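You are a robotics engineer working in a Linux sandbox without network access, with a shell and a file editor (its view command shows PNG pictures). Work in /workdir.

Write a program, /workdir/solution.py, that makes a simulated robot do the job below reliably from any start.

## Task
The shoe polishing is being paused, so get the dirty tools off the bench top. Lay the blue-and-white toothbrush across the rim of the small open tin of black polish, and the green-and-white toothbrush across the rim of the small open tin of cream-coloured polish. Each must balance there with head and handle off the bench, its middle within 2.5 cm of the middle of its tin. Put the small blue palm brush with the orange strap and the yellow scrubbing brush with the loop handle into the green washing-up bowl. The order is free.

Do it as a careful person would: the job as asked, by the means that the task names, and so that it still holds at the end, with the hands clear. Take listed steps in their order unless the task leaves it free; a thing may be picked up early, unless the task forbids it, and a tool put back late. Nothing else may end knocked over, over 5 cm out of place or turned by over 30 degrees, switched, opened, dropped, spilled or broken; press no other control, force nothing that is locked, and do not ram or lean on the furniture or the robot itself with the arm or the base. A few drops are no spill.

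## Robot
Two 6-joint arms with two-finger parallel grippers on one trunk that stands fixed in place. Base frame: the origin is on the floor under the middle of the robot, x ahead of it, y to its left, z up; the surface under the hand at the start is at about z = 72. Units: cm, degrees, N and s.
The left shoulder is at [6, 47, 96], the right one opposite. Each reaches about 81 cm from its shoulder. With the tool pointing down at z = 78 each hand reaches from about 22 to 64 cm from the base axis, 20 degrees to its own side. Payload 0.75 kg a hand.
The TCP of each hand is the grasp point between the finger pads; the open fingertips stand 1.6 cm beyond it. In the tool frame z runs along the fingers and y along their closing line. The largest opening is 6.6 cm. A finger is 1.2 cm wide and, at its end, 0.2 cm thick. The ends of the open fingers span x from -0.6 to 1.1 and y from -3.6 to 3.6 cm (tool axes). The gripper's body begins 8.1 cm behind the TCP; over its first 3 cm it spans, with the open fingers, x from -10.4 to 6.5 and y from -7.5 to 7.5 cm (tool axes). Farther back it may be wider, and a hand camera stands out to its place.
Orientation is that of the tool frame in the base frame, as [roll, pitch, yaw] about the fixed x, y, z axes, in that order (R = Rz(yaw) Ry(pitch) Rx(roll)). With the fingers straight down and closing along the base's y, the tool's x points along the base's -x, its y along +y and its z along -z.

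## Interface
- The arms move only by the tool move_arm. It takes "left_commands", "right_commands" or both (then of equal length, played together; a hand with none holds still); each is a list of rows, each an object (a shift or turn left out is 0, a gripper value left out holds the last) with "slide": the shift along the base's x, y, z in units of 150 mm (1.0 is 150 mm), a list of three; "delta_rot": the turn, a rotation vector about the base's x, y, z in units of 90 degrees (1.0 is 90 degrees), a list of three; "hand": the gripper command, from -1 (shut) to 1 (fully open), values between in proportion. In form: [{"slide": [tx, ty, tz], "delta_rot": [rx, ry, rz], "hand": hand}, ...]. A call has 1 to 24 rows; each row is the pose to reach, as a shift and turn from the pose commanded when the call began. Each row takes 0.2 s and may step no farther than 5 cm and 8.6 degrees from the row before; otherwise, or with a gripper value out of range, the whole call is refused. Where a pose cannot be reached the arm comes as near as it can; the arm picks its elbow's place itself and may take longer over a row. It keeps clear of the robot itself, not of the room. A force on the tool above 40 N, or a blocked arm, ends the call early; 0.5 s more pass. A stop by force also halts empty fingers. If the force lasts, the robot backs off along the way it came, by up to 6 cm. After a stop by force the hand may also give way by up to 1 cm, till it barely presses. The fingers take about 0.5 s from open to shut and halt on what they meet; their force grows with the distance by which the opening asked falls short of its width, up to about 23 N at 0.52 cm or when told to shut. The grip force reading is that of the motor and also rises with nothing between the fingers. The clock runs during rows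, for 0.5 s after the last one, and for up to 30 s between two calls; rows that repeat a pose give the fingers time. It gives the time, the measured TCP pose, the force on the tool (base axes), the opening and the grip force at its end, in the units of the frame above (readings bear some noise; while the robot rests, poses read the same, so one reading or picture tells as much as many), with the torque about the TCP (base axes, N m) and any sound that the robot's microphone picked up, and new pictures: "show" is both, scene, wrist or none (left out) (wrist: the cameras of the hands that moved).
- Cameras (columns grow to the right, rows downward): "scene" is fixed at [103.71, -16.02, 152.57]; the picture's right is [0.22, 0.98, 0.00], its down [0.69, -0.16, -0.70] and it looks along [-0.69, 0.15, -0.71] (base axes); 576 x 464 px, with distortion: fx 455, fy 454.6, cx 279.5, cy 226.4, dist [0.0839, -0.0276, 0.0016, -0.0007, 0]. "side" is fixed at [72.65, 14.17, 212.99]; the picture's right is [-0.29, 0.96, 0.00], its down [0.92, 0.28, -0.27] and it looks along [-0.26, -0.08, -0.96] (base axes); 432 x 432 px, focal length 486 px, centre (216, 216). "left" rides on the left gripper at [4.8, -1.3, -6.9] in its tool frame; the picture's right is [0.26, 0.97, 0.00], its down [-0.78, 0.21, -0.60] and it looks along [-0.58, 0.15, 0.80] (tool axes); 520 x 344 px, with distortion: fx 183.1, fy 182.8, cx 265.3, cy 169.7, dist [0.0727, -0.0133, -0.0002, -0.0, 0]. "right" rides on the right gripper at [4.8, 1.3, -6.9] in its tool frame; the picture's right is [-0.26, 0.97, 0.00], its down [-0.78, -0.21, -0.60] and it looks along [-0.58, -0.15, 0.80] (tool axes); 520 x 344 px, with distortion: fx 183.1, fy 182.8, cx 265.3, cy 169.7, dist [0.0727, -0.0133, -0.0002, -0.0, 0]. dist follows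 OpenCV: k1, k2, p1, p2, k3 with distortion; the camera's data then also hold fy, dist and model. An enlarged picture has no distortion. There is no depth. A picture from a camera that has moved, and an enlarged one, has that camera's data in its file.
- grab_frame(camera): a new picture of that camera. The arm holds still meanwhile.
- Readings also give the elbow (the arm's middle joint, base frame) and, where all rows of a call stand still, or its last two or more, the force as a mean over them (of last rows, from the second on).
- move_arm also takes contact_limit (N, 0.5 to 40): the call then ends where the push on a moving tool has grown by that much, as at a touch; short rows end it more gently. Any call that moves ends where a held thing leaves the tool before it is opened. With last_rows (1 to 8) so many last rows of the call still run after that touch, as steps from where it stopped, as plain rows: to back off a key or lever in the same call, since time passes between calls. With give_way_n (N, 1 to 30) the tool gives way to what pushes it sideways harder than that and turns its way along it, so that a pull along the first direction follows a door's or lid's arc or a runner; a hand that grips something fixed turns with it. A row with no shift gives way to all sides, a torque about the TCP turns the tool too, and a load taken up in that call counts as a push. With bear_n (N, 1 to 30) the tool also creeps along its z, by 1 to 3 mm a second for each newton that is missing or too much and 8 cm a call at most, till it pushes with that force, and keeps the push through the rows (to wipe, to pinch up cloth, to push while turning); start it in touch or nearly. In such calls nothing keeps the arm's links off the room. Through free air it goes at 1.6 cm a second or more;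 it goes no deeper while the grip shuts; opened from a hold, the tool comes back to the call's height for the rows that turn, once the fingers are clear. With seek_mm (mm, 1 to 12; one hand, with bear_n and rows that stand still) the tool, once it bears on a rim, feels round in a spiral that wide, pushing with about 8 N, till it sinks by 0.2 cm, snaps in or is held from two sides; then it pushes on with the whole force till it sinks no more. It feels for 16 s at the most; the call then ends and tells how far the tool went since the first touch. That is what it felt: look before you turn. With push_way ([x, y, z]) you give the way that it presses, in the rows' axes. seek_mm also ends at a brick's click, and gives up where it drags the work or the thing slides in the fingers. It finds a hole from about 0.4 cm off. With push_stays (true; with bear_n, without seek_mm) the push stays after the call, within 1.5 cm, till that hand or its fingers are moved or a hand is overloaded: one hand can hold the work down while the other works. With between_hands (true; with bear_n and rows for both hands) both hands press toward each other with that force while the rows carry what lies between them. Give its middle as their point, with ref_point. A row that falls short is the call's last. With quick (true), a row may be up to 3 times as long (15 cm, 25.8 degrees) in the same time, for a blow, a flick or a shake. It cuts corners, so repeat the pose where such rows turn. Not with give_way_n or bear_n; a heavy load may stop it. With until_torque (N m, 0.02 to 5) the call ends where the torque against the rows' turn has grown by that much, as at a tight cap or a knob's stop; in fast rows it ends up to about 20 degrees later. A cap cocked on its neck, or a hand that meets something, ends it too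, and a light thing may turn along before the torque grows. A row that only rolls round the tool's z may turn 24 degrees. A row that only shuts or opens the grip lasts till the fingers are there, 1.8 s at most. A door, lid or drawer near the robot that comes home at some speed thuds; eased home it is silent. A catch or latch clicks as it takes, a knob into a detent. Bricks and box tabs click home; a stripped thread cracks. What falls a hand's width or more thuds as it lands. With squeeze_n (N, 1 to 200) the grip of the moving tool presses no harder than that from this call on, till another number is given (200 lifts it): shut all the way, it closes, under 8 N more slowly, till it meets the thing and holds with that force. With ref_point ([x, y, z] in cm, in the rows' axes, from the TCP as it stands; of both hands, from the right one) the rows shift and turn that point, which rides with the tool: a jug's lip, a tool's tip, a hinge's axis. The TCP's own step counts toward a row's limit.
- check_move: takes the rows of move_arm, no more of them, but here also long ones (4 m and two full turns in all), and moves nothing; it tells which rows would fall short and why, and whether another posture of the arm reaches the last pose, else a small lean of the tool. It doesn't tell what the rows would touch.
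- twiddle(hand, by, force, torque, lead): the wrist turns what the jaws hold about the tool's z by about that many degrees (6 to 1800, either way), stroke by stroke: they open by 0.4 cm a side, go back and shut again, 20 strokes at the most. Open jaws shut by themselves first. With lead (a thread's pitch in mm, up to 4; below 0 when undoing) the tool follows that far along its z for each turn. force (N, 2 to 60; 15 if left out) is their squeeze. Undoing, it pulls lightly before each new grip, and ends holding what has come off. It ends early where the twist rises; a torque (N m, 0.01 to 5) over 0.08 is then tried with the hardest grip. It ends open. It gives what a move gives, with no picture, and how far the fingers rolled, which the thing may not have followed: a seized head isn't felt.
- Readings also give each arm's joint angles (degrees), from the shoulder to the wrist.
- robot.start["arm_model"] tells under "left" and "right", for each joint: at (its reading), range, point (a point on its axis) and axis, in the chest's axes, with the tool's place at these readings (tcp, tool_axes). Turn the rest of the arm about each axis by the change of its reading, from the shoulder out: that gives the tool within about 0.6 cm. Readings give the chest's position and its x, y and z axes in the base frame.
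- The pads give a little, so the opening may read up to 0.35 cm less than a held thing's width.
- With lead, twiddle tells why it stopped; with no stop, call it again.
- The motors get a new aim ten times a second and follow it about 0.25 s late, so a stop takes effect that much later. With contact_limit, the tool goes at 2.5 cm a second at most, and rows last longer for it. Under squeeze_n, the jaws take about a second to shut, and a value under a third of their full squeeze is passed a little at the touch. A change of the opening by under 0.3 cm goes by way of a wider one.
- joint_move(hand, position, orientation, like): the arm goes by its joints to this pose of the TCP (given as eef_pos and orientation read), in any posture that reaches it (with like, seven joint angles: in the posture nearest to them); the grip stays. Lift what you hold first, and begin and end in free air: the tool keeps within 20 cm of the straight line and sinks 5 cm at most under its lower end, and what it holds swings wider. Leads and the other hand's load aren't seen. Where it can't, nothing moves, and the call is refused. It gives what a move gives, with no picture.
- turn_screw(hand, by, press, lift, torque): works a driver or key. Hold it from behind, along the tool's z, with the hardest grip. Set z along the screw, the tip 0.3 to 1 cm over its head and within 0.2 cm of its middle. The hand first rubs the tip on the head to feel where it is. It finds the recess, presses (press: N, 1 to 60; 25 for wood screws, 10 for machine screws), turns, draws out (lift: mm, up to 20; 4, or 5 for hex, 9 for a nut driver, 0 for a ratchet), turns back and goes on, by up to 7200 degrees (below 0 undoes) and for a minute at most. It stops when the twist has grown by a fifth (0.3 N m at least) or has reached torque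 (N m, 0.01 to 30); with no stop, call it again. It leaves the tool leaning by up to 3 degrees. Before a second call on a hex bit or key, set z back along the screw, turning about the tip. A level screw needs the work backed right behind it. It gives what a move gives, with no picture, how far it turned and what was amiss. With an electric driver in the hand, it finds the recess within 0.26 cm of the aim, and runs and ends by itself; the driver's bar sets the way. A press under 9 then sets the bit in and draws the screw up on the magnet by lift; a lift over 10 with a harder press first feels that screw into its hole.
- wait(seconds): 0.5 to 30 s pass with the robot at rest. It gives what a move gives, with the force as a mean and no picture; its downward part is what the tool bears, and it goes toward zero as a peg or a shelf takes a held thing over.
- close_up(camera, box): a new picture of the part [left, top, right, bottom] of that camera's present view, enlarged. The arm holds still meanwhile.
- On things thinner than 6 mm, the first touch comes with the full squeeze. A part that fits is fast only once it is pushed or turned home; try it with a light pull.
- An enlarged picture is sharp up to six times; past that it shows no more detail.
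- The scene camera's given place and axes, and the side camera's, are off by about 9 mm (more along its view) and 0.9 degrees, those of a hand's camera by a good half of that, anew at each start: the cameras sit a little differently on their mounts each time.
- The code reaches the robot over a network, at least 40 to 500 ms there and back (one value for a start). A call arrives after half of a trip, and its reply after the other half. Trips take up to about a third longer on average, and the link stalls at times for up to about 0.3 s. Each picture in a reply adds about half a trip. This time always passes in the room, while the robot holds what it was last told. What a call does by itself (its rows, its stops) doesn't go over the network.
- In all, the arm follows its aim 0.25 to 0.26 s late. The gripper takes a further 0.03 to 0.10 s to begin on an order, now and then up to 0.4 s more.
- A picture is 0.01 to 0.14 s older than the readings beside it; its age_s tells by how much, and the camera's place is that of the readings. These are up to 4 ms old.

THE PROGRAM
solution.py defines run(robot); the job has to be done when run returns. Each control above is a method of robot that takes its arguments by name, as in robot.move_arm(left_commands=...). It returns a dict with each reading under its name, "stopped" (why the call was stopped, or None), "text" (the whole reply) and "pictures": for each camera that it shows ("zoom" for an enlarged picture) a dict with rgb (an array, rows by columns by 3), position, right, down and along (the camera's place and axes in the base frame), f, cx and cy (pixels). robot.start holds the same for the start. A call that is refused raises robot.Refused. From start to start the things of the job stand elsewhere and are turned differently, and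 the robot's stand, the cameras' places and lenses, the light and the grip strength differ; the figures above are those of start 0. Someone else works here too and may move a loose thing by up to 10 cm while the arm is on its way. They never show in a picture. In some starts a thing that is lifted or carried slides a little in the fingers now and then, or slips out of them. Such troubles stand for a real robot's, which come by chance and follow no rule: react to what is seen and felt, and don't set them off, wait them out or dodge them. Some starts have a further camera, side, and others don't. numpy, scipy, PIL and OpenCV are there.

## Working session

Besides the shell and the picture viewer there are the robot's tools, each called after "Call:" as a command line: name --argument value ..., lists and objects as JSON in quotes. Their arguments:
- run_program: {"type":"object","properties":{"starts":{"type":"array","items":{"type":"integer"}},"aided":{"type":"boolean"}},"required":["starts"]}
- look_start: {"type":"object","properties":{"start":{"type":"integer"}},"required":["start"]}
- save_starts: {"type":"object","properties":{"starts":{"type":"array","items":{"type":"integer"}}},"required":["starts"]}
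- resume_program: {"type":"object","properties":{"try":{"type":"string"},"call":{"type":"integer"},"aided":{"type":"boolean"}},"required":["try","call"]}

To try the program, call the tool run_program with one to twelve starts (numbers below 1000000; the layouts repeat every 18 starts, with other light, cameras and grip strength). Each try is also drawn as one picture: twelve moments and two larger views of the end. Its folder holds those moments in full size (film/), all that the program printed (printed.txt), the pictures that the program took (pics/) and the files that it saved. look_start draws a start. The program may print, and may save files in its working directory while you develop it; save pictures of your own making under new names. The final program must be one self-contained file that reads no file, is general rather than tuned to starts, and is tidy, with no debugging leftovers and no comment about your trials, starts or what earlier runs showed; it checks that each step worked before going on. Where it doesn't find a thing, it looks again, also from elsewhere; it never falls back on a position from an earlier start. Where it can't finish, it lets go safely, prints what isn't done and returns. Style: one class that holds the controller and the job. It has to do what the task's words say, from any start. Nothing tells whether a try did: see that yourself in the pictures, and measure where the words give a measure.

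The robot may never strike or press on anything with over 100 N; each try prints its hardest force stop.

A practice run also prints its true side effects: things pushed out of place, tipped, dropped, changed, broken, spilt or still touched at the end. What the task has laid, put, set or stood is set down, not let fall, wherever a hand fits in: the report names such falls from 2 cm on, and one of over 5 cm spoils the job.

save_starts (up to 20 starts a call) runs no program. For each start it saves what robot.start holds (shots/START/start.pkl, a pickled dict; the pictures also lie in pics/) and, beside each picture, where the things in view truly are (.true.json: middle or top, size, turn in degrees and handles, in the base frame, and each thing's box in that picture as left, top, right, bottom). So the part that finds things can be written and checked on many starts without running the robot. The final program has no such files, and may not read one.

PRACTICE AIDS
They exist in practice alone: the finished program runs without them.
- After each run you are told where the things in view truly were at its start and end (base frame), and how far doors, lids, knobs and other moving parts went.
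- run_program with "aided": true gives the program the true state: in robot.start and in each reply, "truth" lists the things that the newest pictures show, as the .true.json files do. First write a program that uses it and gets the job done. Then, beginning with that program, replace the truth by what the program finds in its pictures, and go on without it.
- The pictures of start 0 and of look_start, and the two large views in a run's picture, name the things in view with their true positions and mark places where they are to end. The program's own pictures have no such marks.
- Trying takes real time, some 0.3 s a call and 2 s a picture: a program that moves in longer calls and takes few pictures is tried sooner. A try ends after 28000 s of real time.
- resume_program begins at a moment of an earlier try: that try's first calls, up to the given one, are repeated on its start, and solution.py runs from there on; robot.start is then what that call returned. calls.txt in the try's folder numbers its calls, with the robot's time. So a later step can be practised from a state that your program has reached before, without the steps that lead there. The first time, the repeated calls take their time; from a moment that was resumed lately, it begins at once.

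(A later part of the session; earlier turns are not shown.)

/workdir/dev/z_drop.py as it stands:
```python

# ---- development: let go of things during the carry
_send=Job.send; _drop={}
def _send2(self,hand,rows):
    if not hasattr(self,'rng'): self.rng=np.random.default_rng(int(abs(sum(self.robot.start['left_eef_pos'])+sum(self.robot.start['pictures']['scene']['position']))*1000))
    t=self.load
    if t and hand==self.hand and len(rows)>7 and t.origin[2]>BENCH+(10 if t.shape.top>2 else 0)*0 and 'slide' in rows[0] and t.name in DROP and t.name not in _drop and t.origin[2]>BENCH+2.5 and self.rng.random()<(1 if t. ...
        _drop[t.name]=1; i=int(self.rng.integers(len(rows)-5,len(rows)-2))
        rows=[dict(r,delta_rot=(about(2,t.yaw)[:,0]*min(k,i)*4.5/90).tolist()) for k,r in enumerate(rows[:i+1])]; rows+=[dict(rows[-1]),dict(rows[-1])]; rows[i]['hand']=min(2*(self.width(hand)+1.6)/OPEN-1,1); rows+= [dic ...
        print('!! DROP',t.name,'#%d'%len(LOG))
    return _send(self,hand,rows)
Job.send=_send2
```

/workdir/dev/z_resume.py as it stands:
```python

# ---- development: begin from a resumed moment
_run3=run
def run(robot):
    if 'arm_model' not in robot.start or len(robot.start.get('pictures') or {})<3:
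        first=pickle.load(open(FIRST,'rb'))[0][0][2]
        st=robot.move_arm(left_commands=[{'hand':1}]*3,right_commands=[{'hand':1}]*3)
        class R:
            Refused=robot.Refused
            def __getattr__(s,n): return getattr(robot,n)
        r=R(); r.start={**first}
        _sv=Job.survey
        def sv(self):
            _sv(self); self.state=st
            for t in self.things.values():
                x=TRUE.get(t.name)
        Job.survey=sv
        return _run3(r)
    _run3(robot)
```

```bash
cd /workdir && sed -n 1,400p src/f_job.py
```

```text
# ------------------------------------------------------------------ the controller and the job

CAMERA_ERROR = np.array([.9, .9, .9, .8, .8, .8])       # spread of a fixed camera's turn and shift
ARM_ERROR = np.array([3, 3, 3, .4, .4, .25])            # and of an arm's reading,
ARM_MEMORY = np.array([600, 600, 600, 200, 200, 200])   # which changes over so long a way
OPEN = 6.6
LOW, HIGH = 4.0, 9.0    # the last look is LOW above the grasp, the one before it HIGH farther back
APPROACH = (0, 0), (LOW, 0), (LOW, HIGH / 2), (LOW, HIGH), (2 * LOW, 0)
BALANCE = -.6           # the point along a toothbrush that goes over the middle of its tin
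CELLS = np.arange(10, 90), np.arange(-70, 70)


class Job:
    """Drives the arms through the job. A step that fails raises RuntimeError and is tried again."""

    def __init__(self, robot):
        self.robot, self.state = robot, robot.start
        self.arms = {hand: arm_of(robot.start, hand) for hand in SIDE}
        self.fixed = sorted(camera for camera in robot.start["pictures"] if camera not in SIDE)
        self.things = {name: SimpleNamespace(name=name, shape=model, origin=None, yaw=0.0, lie=np.eye(3),
                                             fell=False, done=False, trouble="it has moved")
                       for name, model in SHAPES.items()}
        self.bowl = self.things["bowl"]
        self.hand = self.load = self.grasp = None
        self.white, self.mounts, self.bare, self.clutter = {}, {}, None, None
        self.failed = {hand: [] for hand in SIDE}
        sources = self.fixed + list(SIDE)
        self.slots = {name: 6 * i + np.arange(6) for i, name in enumerate(sources)}
        self.slots.update({name: 6 * len(sources) + 3 * i + np.arange(3) for i, name in enumerate(SHAPES)})
        spread = np.concatenate([ARM_ERROR if name in SIDE else CAMERA_ERROR for name in sources]
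                                + [np.ones(3 * len(SHAPES))])
        self.estimate, self.covariance = np.zeros(len(spread)), np.diag(spread ** 2)

    # -------------------------------------------------------------- what is where

    def reading(self, hand):
        return (np.array(self.state[hand + "_eef_pos"], float),
                Rotation.from_euler("xyz", self.state[hand + "_orientation"], degrees=True).as_matrix())

    def width(self, hand):
        return self.state[hand + "_gripper_width"]

    def frame(self, hand, tcp, axes):
        """The axes that swing with an arm, in which its error is steadiest."""
        arm = self.arms[hand]
        return about(2, heading(tcp - arm.tool * axes[..., 2] - arm.shoulder))

    def error(self, source, frame):
        """The turn and the shift from a source's given pose to its true one."""
        error = self.estimate[self.slots[source]]
        return rotation(frame @ error[:3]), frame @ error[3:]

    def pose(self, hand):
        tcp, axes = self.reading(hand)
        turn, shift = self.error(hand, self.frame(hand, tcp, axes))
        return tcp + shift, turn @ axes

    def as_read(self, hand, tcp, axes):
        turn, shift = self.error(hand, self.frame(hand, tcp, axes))
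        return tcp - shift, np.swapaxes(turn, -1, -2) @ axes

    def drift(self, hand, way):
        """An arm's error is less well known after it has moved."""
        slot, keep = self.slots[hand], np.exp(-way / ARM_MEMORY)
        self.estimate[slot] *= keep
        self.covariance[slot] *= keep[:, None]
        self.covariance[:, slot] *= keep
        self.covariance[slot, slot] += (1 - keep ** 2) * ARM_ERROR ** 2

    def reset(self, thing, origin, yaw):
        """Forgets where a thing was."""
        slot = self.slots[thing.name]
        thing.origin, thing.yaw = np.array(origin, float), yaw
        self.estimate[slot] = origin[0], origin[1], yaw
        self.covariance[slot] = self.covariance[:, slot] = 0
        self.covariance[slot, slot] = 30 ** 2

    def fuse(self, rows, residual, noise):
        gain = self.covariance @ rows.T @ np.linalg.inv(rows @ self.covariance @ rows.T + noise)
        self.estimate += gain @ residual
        self.covariance -= gain @ rows @ self.covariance
        self.covariance = (self.covariance + self.covariance.T) / 2
        for thing in self.standing():
            thing.origin[0], thing.origin[1], thing.yaw = self.estimate[self.slots[thing.name]]

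    def register(self, thing, fit, may_have_moved):
        """Takes in a sighting, which also tells of the error of the camera that made it."""
        model, view, source = fit.shape, fit.view, self.slots[fit.view.source]
        if model is not thing.shape:
            thing.shape, thing.origin = model, None
        spot = fit.origin + model.level * UP
        ray = spot - view.eye
        flatten = np.c_[np.eye(2), -ray[:2] / ray[2]]
        along, across, _ = about(2, fit.yaw).T
        rows = np.zeros((3, len(self.estimate)))
        rows[:, self.slots[thing.name]] = np.eye(3)
        rows[:2, source[:3]] = flatten @ np.radians(np.cross(np.eye(3), spot - view.pivot)) @ view.frame
        rows[:2, source[3:]] = -flatten @ view.frame
        rows[2, source[:3]] = across[:2] @ flatten @ np.cross(np.eye(3), along) @ view.frame
        doubt = np.hypot(model.doubt, view.doubt * np.linalg.norm(ray)) * (1 + 8 * max(.8 - fit.quality, 0))
        doubt *= (1 if may_have_moved else 2) / np.sqrt(fit.visible)
        noise = np.zeros((3, 3))
        noise[:2, :2] = doubt ** 2 * flatten @ flatten.T
        noise[2, 2] = (1 + np.degrees(doubt / model.slabs[0][0])) ** 2 if model.period else 1e6
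        residual = np.zeros(3)
        if thing.origin is not None:
            residual[:] = *(fit.origin - thing.origin)[:2], wrap(fit.yaw - thing.yaw, model.period or 1)
        if thing.origin is None or residual @ np.linalg.solve(rows @ self.covariance @ rows.T + noise, residual) > 16:
            if not may_have_moved:
                return False
            self.reset(thing, fit.origin, fit.yaw)
            residual[:] = 0
        thing.origin[2] = fit.origin[2]
        self.fuse(rows, residual, noise)
        return True

    def standing(self, but=None):
        """The things whose places are known and that aren't in a hand."""
        return [thing for thing in self.things.values()
                if thing.origin is not None and thing is not self.load and thing is not but]

    def in_bowl(self, point):
        bowl = self.bowl
        return bowl.origin is not None and box_distance((point - bowl.origin) @ about(2, bowl.yaw), 14, 10, 5) < 0

    def support(self, thing, model, point):
        """The height at which a thing of some shape would rest at a place."""
        if thing.name not in GOALS or model.pitch:
            return BENCH
        goal = self.things[GOALS[thing.name]]
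        if goal is not self.bowl and goal.origin is not None and np.hypot(*(point - goal.origin)[:2]) < 4.5:
            return BENCH + goal.shape.top
        return BENCH + BOWL_FLOOR * self.in_bowl(point)

    # -------------------------------------------------------------- looking

    def view_of(self, camera, picture):
        view = make_view(picture)
        view.source, view.white = camera, self.white[camera]
        view.pivot, view.frame, view.doubt = view.eye, np.eye(3), .003
        if camera in SIDE:
            tcp, axes = self.reading(camera)
            view.eye = view.eye + axes @ self.mounts[camera]
            view.pivot, view.frame, view.doubt = tcp, self.frame(camera, tcp, axes), .008
        return view

    def grab(self, camera):
        return self.view_of(camera, self.robot.grab_frame(camera=camera)["pictures"][camera])

    def aligned(self, view):
        """A view with its camera where it is now thought to have been."""
        turn, shift = self.error(view.source, view.frame)
        return SimpleNamespace(**{**vars(view), "eye": view.pivot + shift + turn @ (view.eye - view.pivot),
                                  "axes": view.axes @ turn.T, "pivot": view.pivot + shift})

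    def unhidden(self, view, thing):
        """Where in a view nothing known may stand in front of a thing."""
        known = view.known.copy()
        top = thing.shape.top + (BENCH if thing.origin is None else thing.origin[2])
        inside = thing.origin is not None and self.in_bowl(thing.origin)
        if self.bowl.origin is not None and thing is not self.bowl and not (inside and self.in_bowl(view.eye)):
            paint(known, view, placed(self.bowl, np.vstack([BOWL_RIM, BOWL_FOOT])), 0, 1)
            if inside or GOALS.get(thing.name) == "bowl":
                paint(known, view, placed(self.bowl, BOWL_MOUTH), 1)
        for other in self.things.values():
            if other.origin is not None and other is not thing and other is not self.bowl \
                    and other.origin[2] + other.shape.top > top + .8:
                for body, _ in other.shape.parts:
                    paint(known, view, placed(other, body), 0, 3)
        for hand in SIDE:
            tcp, axes = self.pose(hand)
            if hand == view.source:
                for body in finger_bodies(self.width(hand)):
                    paint(known, view, body @ axes.T + tcp, 0, 2)
                continue
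            spheres = np.vstack(hand_spheres(hand, self.width(hand)))
            spheres[:, :3] = spheres[:, :3] @ axes.T + tcp
            forearm = beads([(spheres[-1, :3], self.state[hand + "_elbow"], 3.5)])
            for *centre, radius in np.vstack([spheres, forearm]):
                paint(known, view, centre + (radius + .5) * unit(grid(*[[-1, 0, 1]] * 3)), 0)
        return known & view.known

    def search(self, thing, model, view, radius=None):
        """The best match of a thing in a view: within a radius of where it was, or anywhere in reach."""
        seen = self.aligned(view)
        known = self.unhidden(seen, thing)
        if radius:
            z = self.support(thing, model, thing.origin)
            fits = [fit for fit in locate(seen, known, model, thing.origin, radius, z, expected=thing.yaw)
                    if fit.visible > .85 or not reverses(fit, thing)]
        else:
            z = BENCH
            fits = locate(seen, known, model, (44, 0), 26 if thing is self.bowl else 64, z)
        for fit in fits:
            rest = self.support(thing, model, fit.origin)
            if rest != z:
                fit = (locate(seen, known, model, fit.origin, 4, rest, expected=fit.yaw) or [fit])[0]
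            if self.plausible(thing, fit):
                return fit
        return None

    def plausible(self, thing, fit):
        """Whether a match isn't behind the bowl, inside another thing, or leaning on nothing."""
        eye, goal = fit.view.eye, self.things[GOALS.get(thing.name, "bowl")]
        if fit.shape.pitch:
            along, across, _ = (goal.origin - fit.origin) @ about(2, fit.yaw)
            return abs(across) < 4 and 2.3 - abs(across) < -np.sign(fit.shape.pitch) * along < 13
        ray = fit.origin + fit.shape.level * UP - eye
        at_rim = eye + ray * max((BENCH + self.bowl.shape.top - eye[2]) / ray[2], 0)
        if thing is not self.bowl and self.in_bowl(at_rim) and not self.in_bowl(fit.origin):
            return False
        points = hull_points(fit.shape) @ about(2, fit.yaw).T + fit.origin
        for other in self.standing(but=thing):
            twin, under = other.shape.top == fit.shape.top, other is goal and thing.fell
            if (twin or under) and distance_to(other, points).min() < (-.3 if twin else -1):
                return False
        return True

    def see(self, thing, views, radius=None):
        """Takes in the best sighting of a thing that some views give, if there is one."""
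        models = [SHAPES[thing.name]] + FALLEN.get(thing.name, []) * thing.fell
        fits = [fit for fit in (self.search(thing, model, view, radius) for view in views for model in models) if fit]
        if fits:
            best = max(fits, key=lambda fit: fit.score + .05 * (fit.shape is thing.shape))
            self.register(thing, best, may_have_moved=True)
        return bool(fits)

    def glance(self, view, but=None):
        """Takes in the things that a view shows well and about where they are expected."""
        for thing in self.standing(but):
            seen = self.aligned(view)
            ray = thing.origin + thing.shape.level * UP - seen.eye
            known = self.unhidden(seen, thing)
            shown = sample(known, project(seen, placed(thing, hull_points(thing.shape)))).mean()
            if unit(ray)[2] < -.45 and shown > .4:
                yaws = thing.yaw + np.array([-6, 0, 6] if thing.shape.period else [0])
                for fit in locate(seen, known, thing.shape, thing.origin, 4.9, thing.origin[2], yaws,
                                  expected=thing.yaw)[:1]:
                    if fit.visible > .5 and fit.quality > .65:
                        self.register(thing, fit, may_have_moved=False)
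        bottle = self.things["spray bottle"]
        if bottle.origin is None:
            self.see(bottle, [view])

    def look(self, camera, thing):
        """Takes a new picture and finds a thing in it near where it was."""
        view = self.grab(camera)
        found = self.see(thing, [view], 14)
        self.glance(view, but=thing)
        return found

    def grasp_on(self, thing):
        tcp, axes = self.pose(self.hand)
        own = about(2, thing.yaw) @ thing.lie
        return SimpleNamespace(tcp=(tcp - thing.origin) @ own, axes=own.T @ axes, cost=0.0,
                               roll=posture(self.arms[self.hand], *self.reading(self.hand)).roll)

    def fixed_views(self):
        """Views by the fixed cameras: whole, and enlarged on each half of the bench."""
        views = []
        for camera in self.fixed:
            view = self.grab(camera)
            views.append(view)
            height, width = view.known.shape
            for y in (-30, 30):
                corner = project(self.aligned(view), [42, y, BENCH]) - [width / 4, height / 4]
                left, top = np.clip(corner, 0, [width / 2, height / 2]).astype(int).tolist()
                box = [left, top, left + width // 2, top + height // 2]
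                views.append(self.view_of(camera, self.robot.close_up(camera=camera, box=box)["pictures"]["zoom"]))
        return views

    def view_from(self, hand, place):
        """A view by an empty hand from high over a place."""
        self.use(hand)
        shoulder = self.arms[hand].shoulder
        out = np.r_[place[:2], shoulder[2]] - shoulder
        tcp = shoulder + unit(out) * np.clip(np.linalg.norm(out) - 2, 24, 48)
        tcp[2] = BENCH + 30
        self.travel(hand, tcp, about(2, heading(out)) @ about(1, np.clip(56 - np.linalg.norm(out), 0, 14)) @ DOWN)
        self.set_fingers(hand, OPEN)
        return self.grab(hand)

    def viewpoints(self, thing):
        """Groups of views and the radius to search in them: near a thing's last place first, then all over."""
        if thing.origin is not None and self.hand and not self.load:
            yield [self.view_from(self.hand, thing.origin)], 18
            self.park(self.hand)
        yield self.fixed_views(), None
        for hand, side in SIDE.items() if not self.load else ():
            for x, y in ((30, 42), (32, 22), (54, 32), (42, 4)):
                yield [self.view_from(hand, (x, y * side))], None

    def find(self, thing):
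        for views, radius in self.viewpoints(thing):
            if self.see(thing, views, radius):
                self.glance(views[0], but=thing)
                return True
        return False

    def survey(self):
        """Calibrates the cameras, and finds the things and the bare bench in the first pictures."""
        for camera, picture in self.state["pictures"].items():
            view = make_view(picture)
            self.white[camera] = bench_colour(view)
            if camera in SIDE:
                self.mounts[camera] = mount_error(view, *self.reading(camera), self.width(camera))
        views = [self.view_of(camera, self.state["pictures"][camera]) for camera in self.fixed + list(SIDE)]
        for view in views[:len(self.fixed)]:
            self.glance(view)
            for thing in self.things.values():
                if thing.origin is None:
                    self.see(thing, [view])
            if self.bare is None:
                self.bare = view, self.bare_pixels(view)
        for view in views[len(self.fixed):]:
            self.glance(view)

    def bare_pixels(self, view):
        """Where a view shows the bench or a known thing."""
        seen = self.aligned(view)
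        bare = (features(seen, 1.5)[1]["bench"] > .3).astype(np.uint8) | (1 - view.known)
        for thing in self.standing():
            paint(bare, seen, placed(thing, hull_points(thing.shape)), 1, 4)
        return bare

    def map_clutter(self):
        """For each cell of the bench, the distance to whatever else lies there."""
        view, bare = self.bare
        cells = grid(*CELLS, [BENCH])
        taken = (sample(1 - bare, project(self.aligned(view), cells)) > 0) & (cells[:, 0] > EDGE + 8)
        taken = cv2.morphologyEx(taken.reshape(len(CELLS[0]), -1).astype(np.uint8), cv2.MORPH_OPEN, np.ones((3, 3)))
        taken = cv2.morphologyEx(taken, cv2.MORPH_CLOSE, cv2.getStructuringElement(cv2.MORPH_ELLIPSE, (11, 11)))
        self.clutter = cv2.distanceTransform(1 - taken, cv2.DIST_L2, 5) - .5

    # -------------------------------------------------------------- choosing poses

    def clutter_gap(self, points):
        i, j = (np.clip(np.rint(points[..., k] - c[0]), 0, len(c) - 1).astype(int) for k, c in enumerate(CELLS))
        return prism_distance(self.clutter[i, j], points[..., 2] - BENCH - CLUTTER_HEIGHT)

    def pose_cost(self, hand, tcp, axes, width, spared=(), carried=False):
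        """Cost of tool poses for reach and clearance. The fingers may come close to spared things."""
        arm = posture(self.arms[hand], *self.as_read(hand, tcp, axes))
        cost = crowding(arm.margin, 2.5) + .3 * np.maximum(4 - arm.margin, 0) ** 2
        for at, turned in self.failed[hand]:
            cost += 15 * (np.linalg.norm(tcp - at, axis=1) < 3) * ((axes * turned).sum((1, 2)) > 2.9)
        ok = cost < BLOCKED
        if not ok.any():
            return cost
        fingers, body = hand_spheres(hand, width)
        if carried:
            points = (hull_points(self.load.shape) - self.grasp.tcp) @ self.grasp.axes
            body = np.vstack([body, np.c_[points, np.full(len(points), 1.0)]])
        spheres, n = np.vstack([fingers, body]), len(fingers)
        forearm = arm.wrist[ok, None] + np.array([[.15], [.3], [.45]]) * (arm.elbow - arm.wrist)[ok, None]
        points = np.concatenate([tcp[ok, None] + apply(axes[ok], spheres[:, :3]), forearm], 1).astype(np.float32)
        radii = np.r_[spheres[:, 3], 3.6, 3.6, 3.6]
        finger_gap, body_gap = np.full(len(points), 9.0), (points[..., 2] - BENCH - radii)[:, n:].min(1)
        low, high = points.min((0, 1)), points.max((0, 1))
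        for thing in self.standing():
            if np.linalg.norm(np.clip(thing.origin, low, high) - thing.origin) < sum(thing.shape.slabs[-1][::3]) + 7:
                gaps = distance_to(thing, points) - radii
                body_gap = np.minimum(body_gap, gaps[:, n:].min(1))
                if thing.name not in spared:
                    finger_gap = np.minimum(finger_gap, gaps[:, :n].min(1))
        clutter = np.clip(2 - (self.clutter_gap(points) - radii).min(1), 0, 4) ** 2
        stand_gap = (prism_distance(points[..., 0] - STAND[0], points[..., 2] - STAND[1]) - radii).min(1)
        cost[ok] += crowding(body_gap, 3) + crowding(finger_gap, 1.5) + crowding(stand_gap, 1.5) + .5 * clutter
        return cost

    def shun(self, tcp, axes, error):
        """Notes the pose at which an error arose, so that the next try goes another way."""
        self.failed[self.hand].append((tcp, axes))
        return error

    def way_cost(self, hand, tcp, axes, way, width, spared, limit=BLOCKED):
        """The worst cost on a way to tool poses, given as (rise, retreat along the tool) pairs."""
        cost = np.zeros(len(tcp))
        for rise, back in way:
            ok = cost < limit
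            if ok.any():
                at = tcp[ok] + rise * UP - back * axes[ok, :, 2]
                cost[ok] = np.maximum(cost[ok], self.pose_cost(hand, at, axes[ok], width, spared))
        return np.where(cost < limit, cost, BLOCKED + cost)

    def take_cost(self, hand, thing, tcp, axes):
        spared = {thing.name, GOALS[thing.name]} - {"bowl"}
        return self.way_cost(hand, tcp, axes, APPROACH, thing.shape.grip.opening, spared)

    def ways_to_take(self, hand, thing, awkward=False):
        """The best grasps by which a hand can take a thing, cheapest first."""
        ways = grasps(thing.shape, awkward)
        tcp, axes = map(np.array, zip(*[tool_pose(thing.origin, thing.yaw, way) for way in ways]))
        rolls = posture(self.arms[hand], tcp, axes).roll
        for way, cost, roll in zip(ways, self.take_cost(hand, thing, tcp, axes), rolls):
            way.cost, way.roll = way.cost + cost, roll
        return sorted((way for way in ways if way.cost < BLOCKED), key=lambda way: way.cost)[:80]

    def spots(self, thing, goal):
```

```bash
cd /workdir && sed -n 401,900p src/f_job.py
```

```text
        """Places for a thing in the bowl, on a tin or (with no goal) on the bare bench, with their costs."""
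        if goal is None:
            x, y, yaws = grid(np.arange(EDGE + 7, 56, 3), span(39, 3), np.arange(0, 360, 30)).T
            origins = np.c_[x, y, np.full(len(x), BENCH)]
        elif goal is self.bowl:
            x, y, yaws = grid(span(9, 1.5), span(6, 1), np.arange(0, 360, 15)).T
            origins, yaws = placed(goal, np.c_[x, y, np.full(len(x), BOWL_FLOOR)]), yaws + goal.yaw
        else:
            yaws = np.arange(0, 360, 10)
            origins = goal.origin + goal.shape.top * UP - BALANCE * about(2, yaws)[..., 0]
        points = origins[:, None] + apply(about(2, yaws), hull_points(thing.shape))
        gap = np.full(len(origins), 9.0)
        for other in self.standing(but=thing):
            if other is not goal:
                gap = np.minimum(gap, distance_to(other, points).min(1))
        if goal is self.bowl:
            local = (points - goal.origin) @ about(2, goal.yaw)
            cost = crowding(np.minimum(gap, -box_distance(local, 12.8, 8.8, 4).max(1)), 1.6)
        elif goal:
            cost = crowding(gap + .5, 2.5) + np.clip(3 - self.clutter_gap(points).min(1), 0, 4) ** 2
        else:
            gap = np.min([gap, self.clutter_gap(points).min(1), points[..., 0].min(1) - EDGE], axis=0)
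            cost = crowding(gap - 1, 2.5) + BLOCKED * self.in_bowl(origins)
        ok = cost < BLOCKED
        return SimpleNamespace(goal=goal, origins=origins[ok], yaws=yaws[ok], cost=cost[ok])

    def lay_costs(self, hand, thing, spots, grasp, limit=BLOCKED):
        """The cost of setting a thing down at each spot; those over the limit aren't worked out."""
        lie = about(1, thing.shape.pitch)
        levelled = SimpleNamespace(tcp=(grasp.tcp - thing.shape.lift * UP) @ lie, axes=lie.T @ grasp.axes)
        tcp, axes = tool_pose(spots.origins, spots.yaws, levelled)
        cost = grasp.cost + spots.cost + ((posture(self.arms[hand], tcp, axes).roll - grasp.roll) / 110) ** 2
        ok = cost < limit
        top = self.hover_height(spots.goal)
        way = [(rise, 0) for rise in (0, top, 3, 6, 9, 13) if rise <= top]
        spared = () if spots.goal in (None, self.bowl) else (spots.goal.name,)
        cost[ok] += self.way_cost(hand, tcp[ok], axes[ok], way, thing.shape.grip.opening, spared + (thing.name,),
                                  (limit - cost)[ok])
        return np.where(ok, cost, BLOCKED + cost)

    def hover_height(self, goal):
        return goal.shape.top + 3 if goal is self.bowl else LOW + 1

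    def best_plan(self, thing, spots, ways):
        """The cheapest hand, grasp and spot, given each hand's grasps; None if there is none."""
        best, limit = None, BLOCKED
        for hand, grasp in sorted(((h, g) for h in ways for g in ways[h]), key=lambda way: way[1].cost):
            if grasp.cost < limit and len(spots.cost):
                cost = self.lay_costs(hand, thing, spots, grasp, limit)
                i = cost.argmin()
                if cost[i] < limit:
                    best = SimpleNamespace(hand=hand, grasp=grasp, goal=spots.goal, origin=spots.origins[i],
                                           yaw=spots.yaws[i], cost=cost[i])
                    limit = cost[i]
        return best

    def goal_spots(self, thing):
        """The spots at a thing's goal. In the bowl they leave room for a brush that is yet to come."""
        spots = self.spots(thing, self.things[GOALS[thing.name]])
        for other in self.standing(but=thing):
            if spots.goal is self.bowl and GOALS.get(other.name) == "bowl" and not other.done:
                theirs = self.spots(other, self.bowl)
                costs = np.full(len(theirs.cost), 20.0)
                for hand in SIDE:
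                    for grasp in self.ways_to_take(hand, other)[:10]:
                        costs = np.minimum(costs, self.lay_costs(hand, other, theirs, grasp, 20))
                points = spots.origins[:, None] + apply(about(2, spots.yaws), hull_points(thing.shape))
                room = np.full(len(spots.cost), 20.0)
                for i in np.argsort(costs)[:160]:
                    there = SimpleNamespace(**{**vars(other), "origin": theirs.origins[i], "yaw": theirs.yaws[i]})
                    room = np.minimum(room, costs[i] + crowding(distance_to(there, points).min(1), 1.5))
                spots.cost = spots.cost + room - room.min()
        return spots

    def relay_spots(self, thing, taker):
        """Spots on the bench from which the given hand can take a thing on to its goal."""
        spots, goal = self.spots(thing, None), self.goal_spots(thing)
        onward = np.full(len(spots.cost), BLOCKED)
        for grasp in grasps(thing.shape)[::3]:
            grasp.roll = 0
            cost = self.lay_costs(taker, thing, goal, grasp, 20).min(initial=BLOCKED)
            if cost < BLOCKED:
                tcp, axes = tool_pose(spots.origins, spots.yaws, grasp)
                onward = np.minimum(onward, cost + self.take_cost(taker, thing, tcp, axes))
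        spots.cost = spots.cost + onward
        return spots

    def plan(self, thing):
        """Straight to the goal if a hand can do that with room to spare, else by way of the bench."""
        self.map_clutter()
        ways = {hand: self.ways_to_take(hand, thing) for hand in SIDE}
        if not any(ways.values()):
            ways = {hand: self.ways_to_take(hand, thing, awkward=True) for hand in SIDE}
        best = self.best_plan(thing, self.goal_spots(thing), ways)
        if best is None or best.cost > 30:
            for giver, taker in (("left", "right"), ("right", "left")):
                if ways[giver]:
                    relay = self.best_plan(thing, self.relay_spots(thing, taker), {giver: ways[giver]})
                    if relay and (best is None or relay.cost + 15 < best.cost):
                        best = relay
        return best

    def plan_push(self, thing):
        """How to push a thing that no grasp fits toward a place where one does; None if there is no way."""
        hand = max(SIDE, key=lambda hand: SIDE[hand] * thing.origin[1])
        spots = self.relay_spots(thing, hand)
        spots.cost += np.abs(wrap(spots.yaws - thing.yaw, 180))
        yaw, lean = grid(np.arange(0, 360, 15), span(56, 8)).T
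        axes, pushes = about(2, yaw) @ about(1, lean) @ DOWN, []
        for turn, length in grid(np.arange(0, 360, 15), [7, 12, 17]):
            way = about(2, thing.yaw + turn)[:, 0]
            behind = thing.origin + .3 * UP - np.outer(np.arange(0, 14, .2), way)
            tcp = behind[np.argmax(distance_to(thing, behind) > 2.5)] - apply(axes, TIP)
            near = np.linalg.norm(spots.origins - thing.origin - length * way, axis=1) < 2.5
            cost = spots.cost[near].min(initial=BLOCKED) + 2 * length + (lean / 24) ** 2
            shift = (length + 2) * way
            for share, steps in ((0, APPROACH), (.4, APPROACH[:1]), (1, APPROACH[:2])):
                spared = (thing.name,) if share else ()
                cost += self.way_cost(hand, tcp + share * shift, axes, steps, 0, spared, BLOCKED - cost)
            i = cost.argmin()
            pushes.append(SimpleNamespace(hand=hand, tcp=tcp[i], axes=axes[i], shift=shift, cost=cost[i]))
        return min((push for push in pushes if push.cost < BLOCKED), key=lambda push: push.cost, default=None)

    # -------------------------------------------------------------- moving

    def send(self, hand, rows):
        before = self.reading(hand)
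        self.state = self.robot.move_arm(**{hand + "_commands": rows})
        after = self.reading(hand)
        self.drift(hand, np.linalg.norm(after[0] - before[0]) + .3 * np.linalg.norm(rotvec(after[1] @ before[1].T)))
        if self.load and hand == self.hand:
            thing, (tcp, axes) = self.load, self.pose(hand)
            own = axes @ self.grasp.axes.T
            thing.origin, thing.yaw = tcp - own @ self.grasp.tcp, heading(own[:, 0])
            thing.lie = about(2, -thing.yaw) @ own
            if self.width(hand) < .4:
                self.let_go()
                thing.fell = True
                raise LookupError(thing)
        if self.state["stopped"]:
            raise RuntimeError(self.state["stopped"])

    def follow(self, hand, tcps, axes, pace=3.0):
        """Leads the tool along straight lines through poses."""
        steps = [self.reading(hand)]
        for tcp, turned in zip(*self.as_read(hand, np.reshape(tcps, (-1, 3)), np.reshape(axes, (-1, 3, 3)))):
            last, last_axes = steps[-1]
            turn = rotvec(turned @ last_axes.T)
            n = int(max(np.linalg.norm(tcp - last) / pace, np.linalg.norm(turn) / 7.5)) + 1
            steps += [(last + k * (tcp - last), rotation(k * turn) @ last_axes) for k in np.arange(1, n + 1) / n]
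        steps += steps[-1:] * 2
        for i in range(0, len(steps) - 1, 22):
            base, base_axes = steps[i]
            self.send(hand, [{"slide": ((tcp - base) / 15).tolist(),
                              "delta_rot": (rotvec(turned @ base_axes.T) / 90).tolist()}
                             for tcp, turned in steps[i + 1:i + 23]])

    def settle(self, hand, tcp, axes, within, tries=3):
        """Corrects until the tool is over a place, and not below it."""
        for _ in range(tries):
            now, turned = self.pose(hand)
            if np.hypot(*(tcp - now)[:2]) < within and now[2] > tcp[2] - .7 \
                    and np.linalg.norm(rotvec(axes @ turned.T)) < 2 + 2 * within:
                break
            self.follow(hand, [tcp[0], tcp[1], tcp[2] if now[2] < tcp[2] - .7 else now[2]], axes)

    def rise(self, hand, height):
        tcp, axes = self.pose(hand)
        self.follow(hand, tcp + height * UP, axes, pace=2.0)
        self.settle(hand, tcp + height * UP, axes, 1.0, tries=1)

    def travel(self, hand, tcp, axes):
        """Goes to a pose at the lowest height that is clear, turning the way that the wrist allows."""
        self.map_clutter()
        start, start_axes = self.pose(hand)
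        change, tool = axes @ start_axes.T, self.arms[hand].tool
        spin = np.degrees(np.arctan2(change[1, 0] - change[0, 1], change[0, 0] + change[1, 1]))
        tilt = rotvec(about(2, -spin) @ change)
        routes = []
        for turn in (spin, spin - np.copysign(360, spin)):
            count = max(np.linalg.norm(tcp - start) / 2.8, np.hypot(turn, np.linalg.norm(tilt)) / 6.5)
            share = np.linspace(0, 1, int(count) + 2)
            turned = about(2, share * turn) @ rotation(np.outer(share, tilt)) @ start_axes
            line = np.linspace(start, tcp, len(share))
            path = line + tool * (turned[..., 2] - np.linspace(start_axes[:, 2], axes[:, 2], len(share)))
            for height in np.arange(line[:, 2].min(), max(BENCH + 40, line[:, 2].max() + 1), 2.0):
                path = np.c_[path[:, :2], np.maximum(line[:, 2], height)]
                cost = self.pose_cost(hand, path - UP, turned, self.width(hand), carried=bool(self.load))
                routes.append((cost.max() + cost.mean() + .15 * height + abs(turn) / 90, path, turned))
        _, path, turned = min(routes, key=lambda route: route[0])
        if path[0, 2] > start[2] + .3:
            self.rise(hand, path[0, 2] - start[2])
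        self.follow(hand, path[1:], turned[1:], pace=4.5)
        if path[-1, 2] > tcp[2] + .3:
            self.settle(hand, path[-1], axes, 1.0, tries=1)
            self.follow(hand, tcp, axes)

    def lower(self, hand, tcp, axes, beyond):
        """Lowers the tool to a pose, and by as much as `beyond` past it, until it touches.

        Returns how high over the pose it touched, or None."""
        free_force, pressed = 5.0, 0
        for _ in range(40):
            now = self.pose(hand)[0]
            left = now[2] - tcp[2]
            if left + beyond < .15:
                break
            step = min(np.clip(left - 1.1, .35, 3.5), left + beyond)
            self.follow(hand, now - step * UP if pressed else tcp + (left - step) * UP, axes, pace=1.2)
            height, force = self.pose(hand)[0][2] - tcp[2], self.state[hand + "_ft_force"][2]
            stalled = left - height < .45 * step
            if stalled and "out of reach" in self.state["text"]:
                if height < .4:
                    break
                raise self.shun(tcp, axes, RuntimeError("the arm doesn't reach down far enough"))
            pressed = pressed + 1 if stalled and force > 7 else 0
            if not stalled and force < 11:
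                free_force = max(free_force, force)
            elif force > (max(free_force + 2.5, 8.5) if step < 1 else 13) or pressed > 2:
                self.relieve(hand)
                return height
        if self.state[hand + "_ft_force"][2] > 8.5:
            self.relieve(hand)
        return None

    def relieve(self, hand):
        """Eases the tool up until it no longer presses down, learning the arm's stiffness on the way."""
        force, stiffness = self.state[hand + "_ft_force"][2], 38.0
        for _ in range(5):
            if force < -1:
                break
            tcp, axes = self.pose(hand)
            step, before = (force + 5) / stiffness, force
            self.follow(hand, tcp + step * UP, axes)
            force = self.state[hand + "_ft_force"][2]
            stiffness = np.clip((before - force) / step, 17, 50)

    def set_fingers(self, hand, width):
        self.send(hand, [{"hand": 2 * width / OPEN - 1}] * 2)

    def let_go(self):
        thing, self.load = self.load, None
        thing.lie = np.eye(3)
        self.reset(thing, [*thing.origin[:2], self.support(thing, thing.shape, thing.origin)], thing.yaw)

    def park(self, hand):
        self.travel(hand, np.array([33, 45 * SIDE[hand], BENCH + 34]), DOWN)

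    def use(self, hand):
        """Makes a hand the working one, with the other out of its way."""
        if self.hand and self.hand != hand:
            self.park(self.hand)
        self.hand = hand

    # -------------------------------------------------------------- the job

    def pick(self, thing, plan):
        hand, grasp, grip = plan.hand, plan.grasp, thing.shape.grip
        self.use(hand)
        self.set_fingers(hand, grip.opening)
        for back, allowed in ((HIGH, 4.0), (0, 1.2)):
            tcp, axes = tool_pose(thing.origin, thing.yaw, grasp)
            if self.take_cost(hand, thing, tcp[None], axes[None])[0] > grasp.cost + 8:
                raise RuntimeError(f"the way to the {thing.name} has changed")
            (self.travel if back else self.follow)(hand, tcp + LOW * UP - back * axes[:, 2], axes)
            if not self.look(hand, thing):
                raise self.shun(tcp, axes, LookupError(thing))
            now, turned = tool_pose(thing.origin, thing.yaw, grasp)
            if thing.shape.grip is not grip or np.hypot(*(now - tcp)[:2]) > allowed \
                    or np.linalg.norm(rotvec(turned @ axes.T)) > 8 * allowed:
                raise RuntimeError(f"the {thing.name} has moved")
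        tcp, axes = now, turned
        self.settle(hand, tcp + 2 * UP, axes, .2, tries=4)
        to_floor = grip.point[2] - grip.past < .1
        touch = self.lower(hand, tcp, axes, 1.2 if to_floor else 0)
        if touch is not None and touch > min(grip.past + .45, 1.5):
            raise self.shun(tcp, axes, RuntimeError(f"the fingers met something over the {thing.name}"))
        self.set_fingers(hand, 0)
        if abs(self.width(hand) - grip.width) > .6:
            raise self.shun(tcp, axes, RuntimeError(f"the fingers missed the {thing.name}"))
        thing.yaw += grasp.skew
        if thing.shape.pitch:
            thing.origin[2] += thing.shape.lift
            thing.lie, thing.shape = about(1, thing.shape.pitch), SHAPES[thing.name]
        self.load, self.grasp = thing, self.grasp_on(thing)
        self.rise(hand, LOW)

    def nudge(self, thing, push):
        """Pushes a thing along the bench with the shut fingertips."""
        hand, axes = push.hand, push.axes
        self.use(hand)
        self.travel(hand, push.tcp + LOW * UP - HIGH * axes[:, 2], axes)
        was = thing.origin.copy()
        if self.look(hand, thing) and np.linalg.norm(thing.origin - was) < 2:
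            tcp = push.tcp + thing.origin - was
            self.set_fingers(hand, 0)
            self.follow(hand, tcp + LOW * UP, axes)
            self.settle(hand, tcp + 2 * UP, axes, .3)
            if (self.lower(hand, tcp, axes, 0) or 0) > 1:
                raise self.shun(tcp, axes, RuntimeError(f"the fingers met something beside the {thing.name}"))
            thing.fell = True
            self.follow(hand, self.pose(hand)[0] + push.shift, axes, pace=.6)
            self.reset(thing, thing.origin + push.shift, thing.yaw)

    def spot_for_load(self, goal):
        """The best spot for the held thing, as it now sits in the fingers."""
        thing, hand = self.load, self.hand
        self.map_clutter()
        self.grasp = self.grasp_on(thing)
        spots = self.goal_spots(thing) if goal else self.relay_spots(thing, "left" if hand == "right" else "right")
        plan = self.best_plan(thing, spots, {hand: [self.grasp]})
        if plan is None:
            raise RuntimeError(f"there is no clear place for the {thing.name}")
        return plan

    def set_down(self, plan):
        """Lowers the held thing from over its spot until it rests, lets go and draws back."""
        thing, hand = self.load, self.hand
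        tcp, axes = tool_pose(plan.origin, plan.yaw, self.grasp)
        self.settle(hand, tcp + 2 * UP, axes, .4)
        touch = self.lower(hand, tcp, axes, .9 if thing.shape.top < 2 else .4)
        if touch is not None and touch > 3:
            raise self.shun(tcp, axes, RuntimeError(f"the {thing.name} met something on its way down"))
        self.let_go()
        self.set_fingers(hand, min(thing.shape.grip.opening, self.width(hand) + 2.2))
        self.rise(hand, LOW + 1)

    def carry(self, goal):
        """Brings the held thing over its spot, and looks there whether the goal is where it was."""
        hand, found_anew = self.hand, False
        plan = self.spot_for_load(goal)
        for _ in range(5):
            tcp, axes = tool_pose(plan.origin, plan.yaw, self.grasp)
            self.travel(hand, tcp + self.hover_height(goal) * UP, axes)
            if goal is None:
                return plan
            cameras = self.fixed if goal is self.bowl else [hand] + self.fixed
            sure = any(self.look(camera, goal) for camera in cameras) or found_anew
            if not sure:
                self.park(hand)
                found_anew = self.find(goal)
                if not found_anew:
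                    break
            plan = self.spot_for_load(goal)
            now, turned = tool_pose(plan.origin, plan.yaw, self.grasp)
            if sure and np.hypot(*(now - tcp)[:2]) < 2.5 and np.linalg.norm(rotvec(turned @ axes.T)) < 20:
                return plan
        raise RuntimeError(f"the {goal.name} isn't where it was")

    def place(self, goal):
        thing = self.load
        self.set_down(self.carry(goal))
        thing.done = self.look(self.hand, thing) and self.in_place(thing)
        if not thing.done:
            thing.fell = True
            raise LookupError(thing)

    def in_place(self, thing):
        goal = self.things[GOALS[thing.name]]
        if goal is self.bowl:
            return bool(self.in_bowl(thing.origin))
        along, across, _ = (goal.origin - thing.origin) @ about(2, thing.yaw)
        return along < 1.4 and np.hypot(along, across) < 2.1

    def recover(self):
        """After a failed step: opens an empty hand and lifts the working one clear."""
        if self.hand:
            if not self.load and self.width(self.hand) < 3.5:
                self.set_fingers(self.hand, min(self.width(self.hand) + 2.4, OPEN))
            if self.pose(self.hand)[0][2] < BENCH + 12:
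                self.rise(self.hand, LOW)

    def put_away(self, thing):
        """Brings a thing to its goal, with new tries after whatever goes wrong."""
        goal, lost, trouble = self.things[GOALS[thing.name]], None, None
        for _ in range(8):
            try:
                if trouble:
                    self.recover()
                if not self.load:
                    for needed in (goal, thing):
                        if (needed.origin is None or needed is lost) and not self.find(needed):
                            thing.trouble = f"the {needed.name} can't be seen"
                            return
                    thing.done = self.in_place(thing)
                    if thing.done:
                        return
                    plan = self.plan(thing)
                    if plan is None:
                        if lost is thing:
                            push = self.plan_push(thing)
                            if push is None:
                                thing.trouble = "no way to move it is clear"
                                return
                            self.nudge(thing, push)
                        raise LookupError(thing)
                    lost = None
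                    self.pick(thing, plan)
                self.place(plan.goal)
                return
            except LookupError as error:
                lost = error.args[0]
                trouble = f"the {lost.name} isn't where it was"
            except (RuntimeError, self.robot.Refused) as error:
                trouble = str(error)
        thing.trouble = trouble

    def give_up(self):
        """Sets a held thing down on the bare bench or, failing that, on whatever is under it."""
        thing, hand = self.load, self.hand
        plan = self.best_plan(thing, self.spots(thing, None), {hand: [self.grasp]})
        if plan:
            tcp, axes = tool_pose(plan.origin, plan.yaw, self.grasp)
            self.attempt(self.travel, hand, tcp + LOW * UP, axes)
        if self.load:
            tcp, axes = self.pose(hand)
            self.attempt(self.lower, hand, tcp + (BENCH - thing.origin[2]) * UP, axes, 2)
            self.let_go()
        self.recover()

    def attempt(self, step, *arguments):
        """Runs a step without which the job can go on."""
        try:
            step(*arguments)
        except LookupError as error:
            print(f"A step failed: the {error.args[0].name} isn't where it was.")
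        except (RuntimeError, self.robot.Refused) as error:
            print(f"A step failed: {error}.")

    def review(self):
        """Looks once more, with the hands out of the way, whether what is done has stayed so."""
        views = self.fixed_views()
        for name, goal in GOALS.items():
            thing = self.things[name]
            if thing.done:
                self.see(self.things[goal], views, 14)
                thing.done = self.in_place(thing) if self.see(thing, views, 14) or goal == "bowl" else False

    def run(self):
        self.survey()
        for hand in SIDE:
            self.attempt(self.park, hand)
            self.glance(self.grab(hand))
        things = [self.things[name] for name in GOALS]
        for _ in range(3):
            for thing in things:
                if not thing.done:
                    self.put_away(thing)
                if self.load:
                    self.attempt(self.give_up)
            if self.hand:
                self.attempt(self.park, self.hand)
            self.review()
            if all(thing.done for thing in things):
                break
        for thing in things:
            if not thing.done:
                print(f"Not done: the {thing.name} isn't at the {GOALS[thing.name]} ({thing.trouble}).")


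def run(robot):
    Job(robot).run()
```

View /workdir/runs/022_start2/film.png

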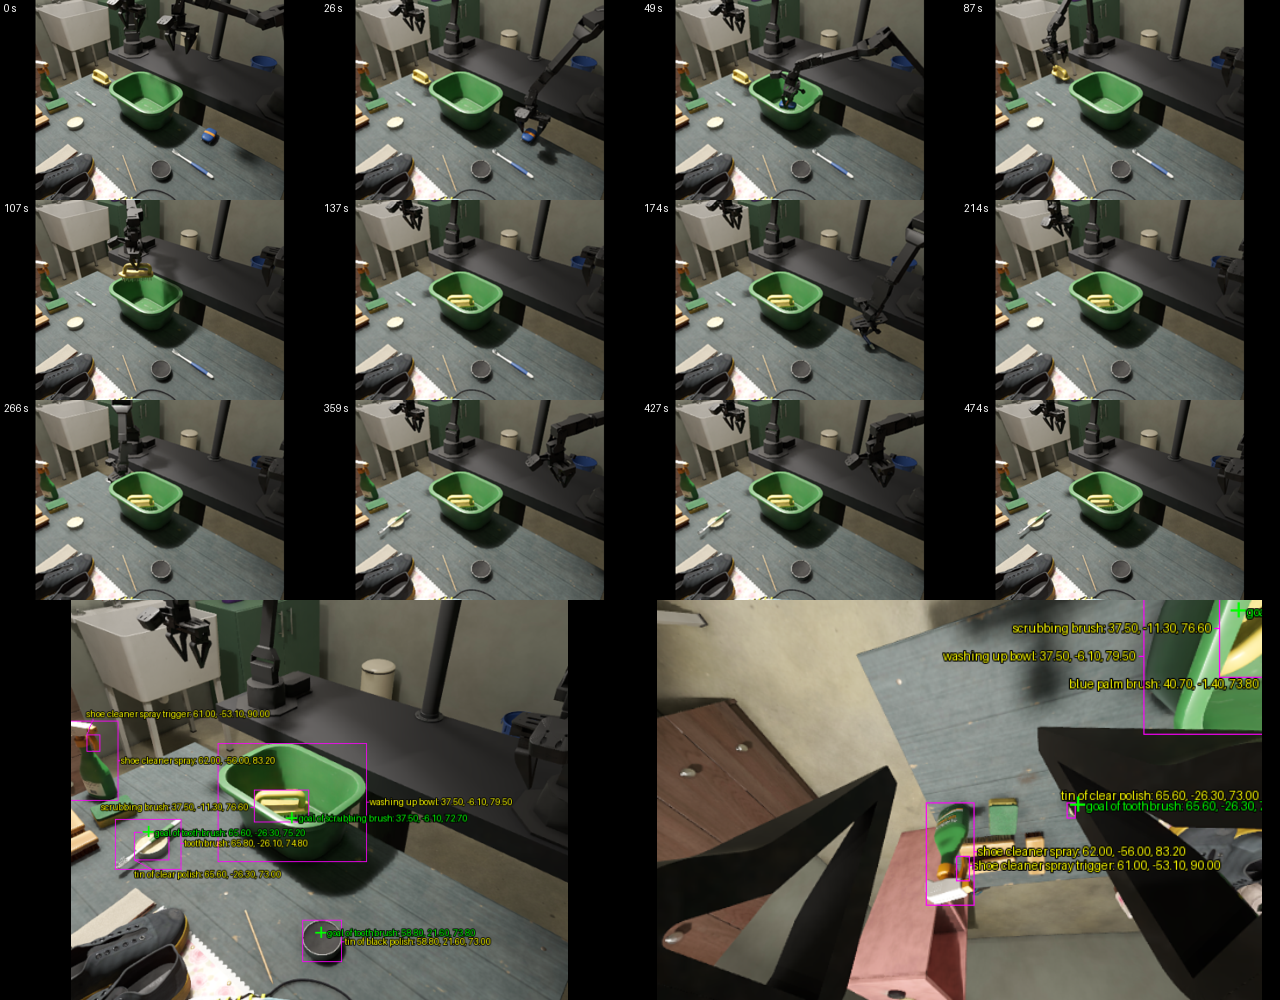

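```bash
cd /workdir/dev && cat t20.py | head -40; cat build.py; cat z_near.py; ls ../shots | tr '\n' ' '
```

```text
from off import *
sc=lambda f:(f.quality-.45)*np.sqrt(f.visible)*f.colour**2
reg=Job.register
for i in map(int,sys.argv[1:]):
    s,T=load(i); out=[]
    def r(self,t,fit,may_have_moved):
        view=fit.view
        if may_have_moved: out.append('%s/%s q%.2f v%.2f c%.2f s%.2f'%(t.name[:7],view.source[:2],fit.quality,fit.visible,fit.colour,fit.score)+(' BAD %s'%fit.origin if t.name in T and np.hypot(*(fit.origin[:2]-T[t.name]['centre'][:2]))>6 else ''))
        return reg(self,t,fit,may_have_moved)
    Job.register=r
    J=Job(SimpleNamespace(start=s)); J.survey(); print(i,' | '.join(out))
import sys
s=''.join(open(f'/workdir/src/{n}.py').read() for n in ('a_head','b_geom','c_models','d_vision','e_plan','f_job'))
if 'debug' in sys.argv: s+=open('/workdir/dev/z_debug.py').read()
if 'drop' in sys.argv: s+='\nDROP=%r\n'%sys.argv[sys.argv.index('drop')+1].split(',')+open('/workdir/dev/z_drop.py').read()
if 'lean' in sys.argv: s+=open('/workdir/dev/z_lean.py').read()
if 'near' in sys.argv: s+=open('/workdir/dev/z_near.py').read()
open('/workdir/solution.py','w').write(s); compile(s,'s','exec'); print(s.count('\n'),'lines')
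if 'resume' in sys.argv:
    s+='\nFIRST=%r\n'%sys.argv[sys.argv.index('resume')+1]+open('/workdir/dev/z_resume.py').read(); open('/workdir/solution.py','w').write(s)

# ---- development: first set each thing down at an awkward place on the bench
_pl=Job.plan; _rs=Job.relay_spots; _seen={}
def _rng(self):
    if not hasattr(self,'rng'): self.rng=np.random.default_rng(int(abs(sum(self.robot.start['left_eef_pos'])+sum(self.robot.start['pictures']['scene']['position']))*1000))
    return self.rng
def _pl2(self,t):
    p=_pl(self,t)
    if p and t.name not in _seen and ('tooth' in t.name or _rng(self).random()<.5):
        r=_rng(self); s=1 if t.origin[1]>0 else -1
        x,y,yaws=grid(np.arange(23,34,1.5),s*np.arange(18,52,2),np.arange(0,360,30)).T
        o=np.c_[x,y,np.full(len(x),BENCH)]; P=o[:,None]+apply(about(2,yaws),hull_points(t.shape))
        gap=np.min([distance_to(u,P).min(1) for u in self.standing(but=t)]+[self.clutter_gap(P).min(1)],0)
        ok=(gap>3)&(P[...,0].min(1)>EDGE-1)&(np.linalg.norm(o-t.origin,axis=1)<22)
        sp=SimpleNamespace(goal=None,origins=o[ok],yaws=yaws[ok],cost=(x[ok]-23)*1.5+r.uniform(0,40,ok.sum()))
        q=self.best_plan(t,sp,{p.hand:[p.grasp]})
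        if q:
            _seen[t.name]=SimpleNamespace(goal=None,origins=q.origin[None],yaws=np.array([q.yaw]),cost=np.zeros(1)); print('!! NEAR',t.name,q.origin[:2],q.yaw); return q
    _seen.setdefault(t.name,None)
    return p
Job.plan=_pl2
def _rs2(self,t,taker):
    if self.load is t and _seen.get(t.name): sp,_seen[t.name]=_seen[t.name],None; return sp
    return _rs(self,t,taker)
Job.relay_spots=_rs2
0 1 10 11 12 13 14 15 16 17 2 3 4 5 6 7 8 9 
```

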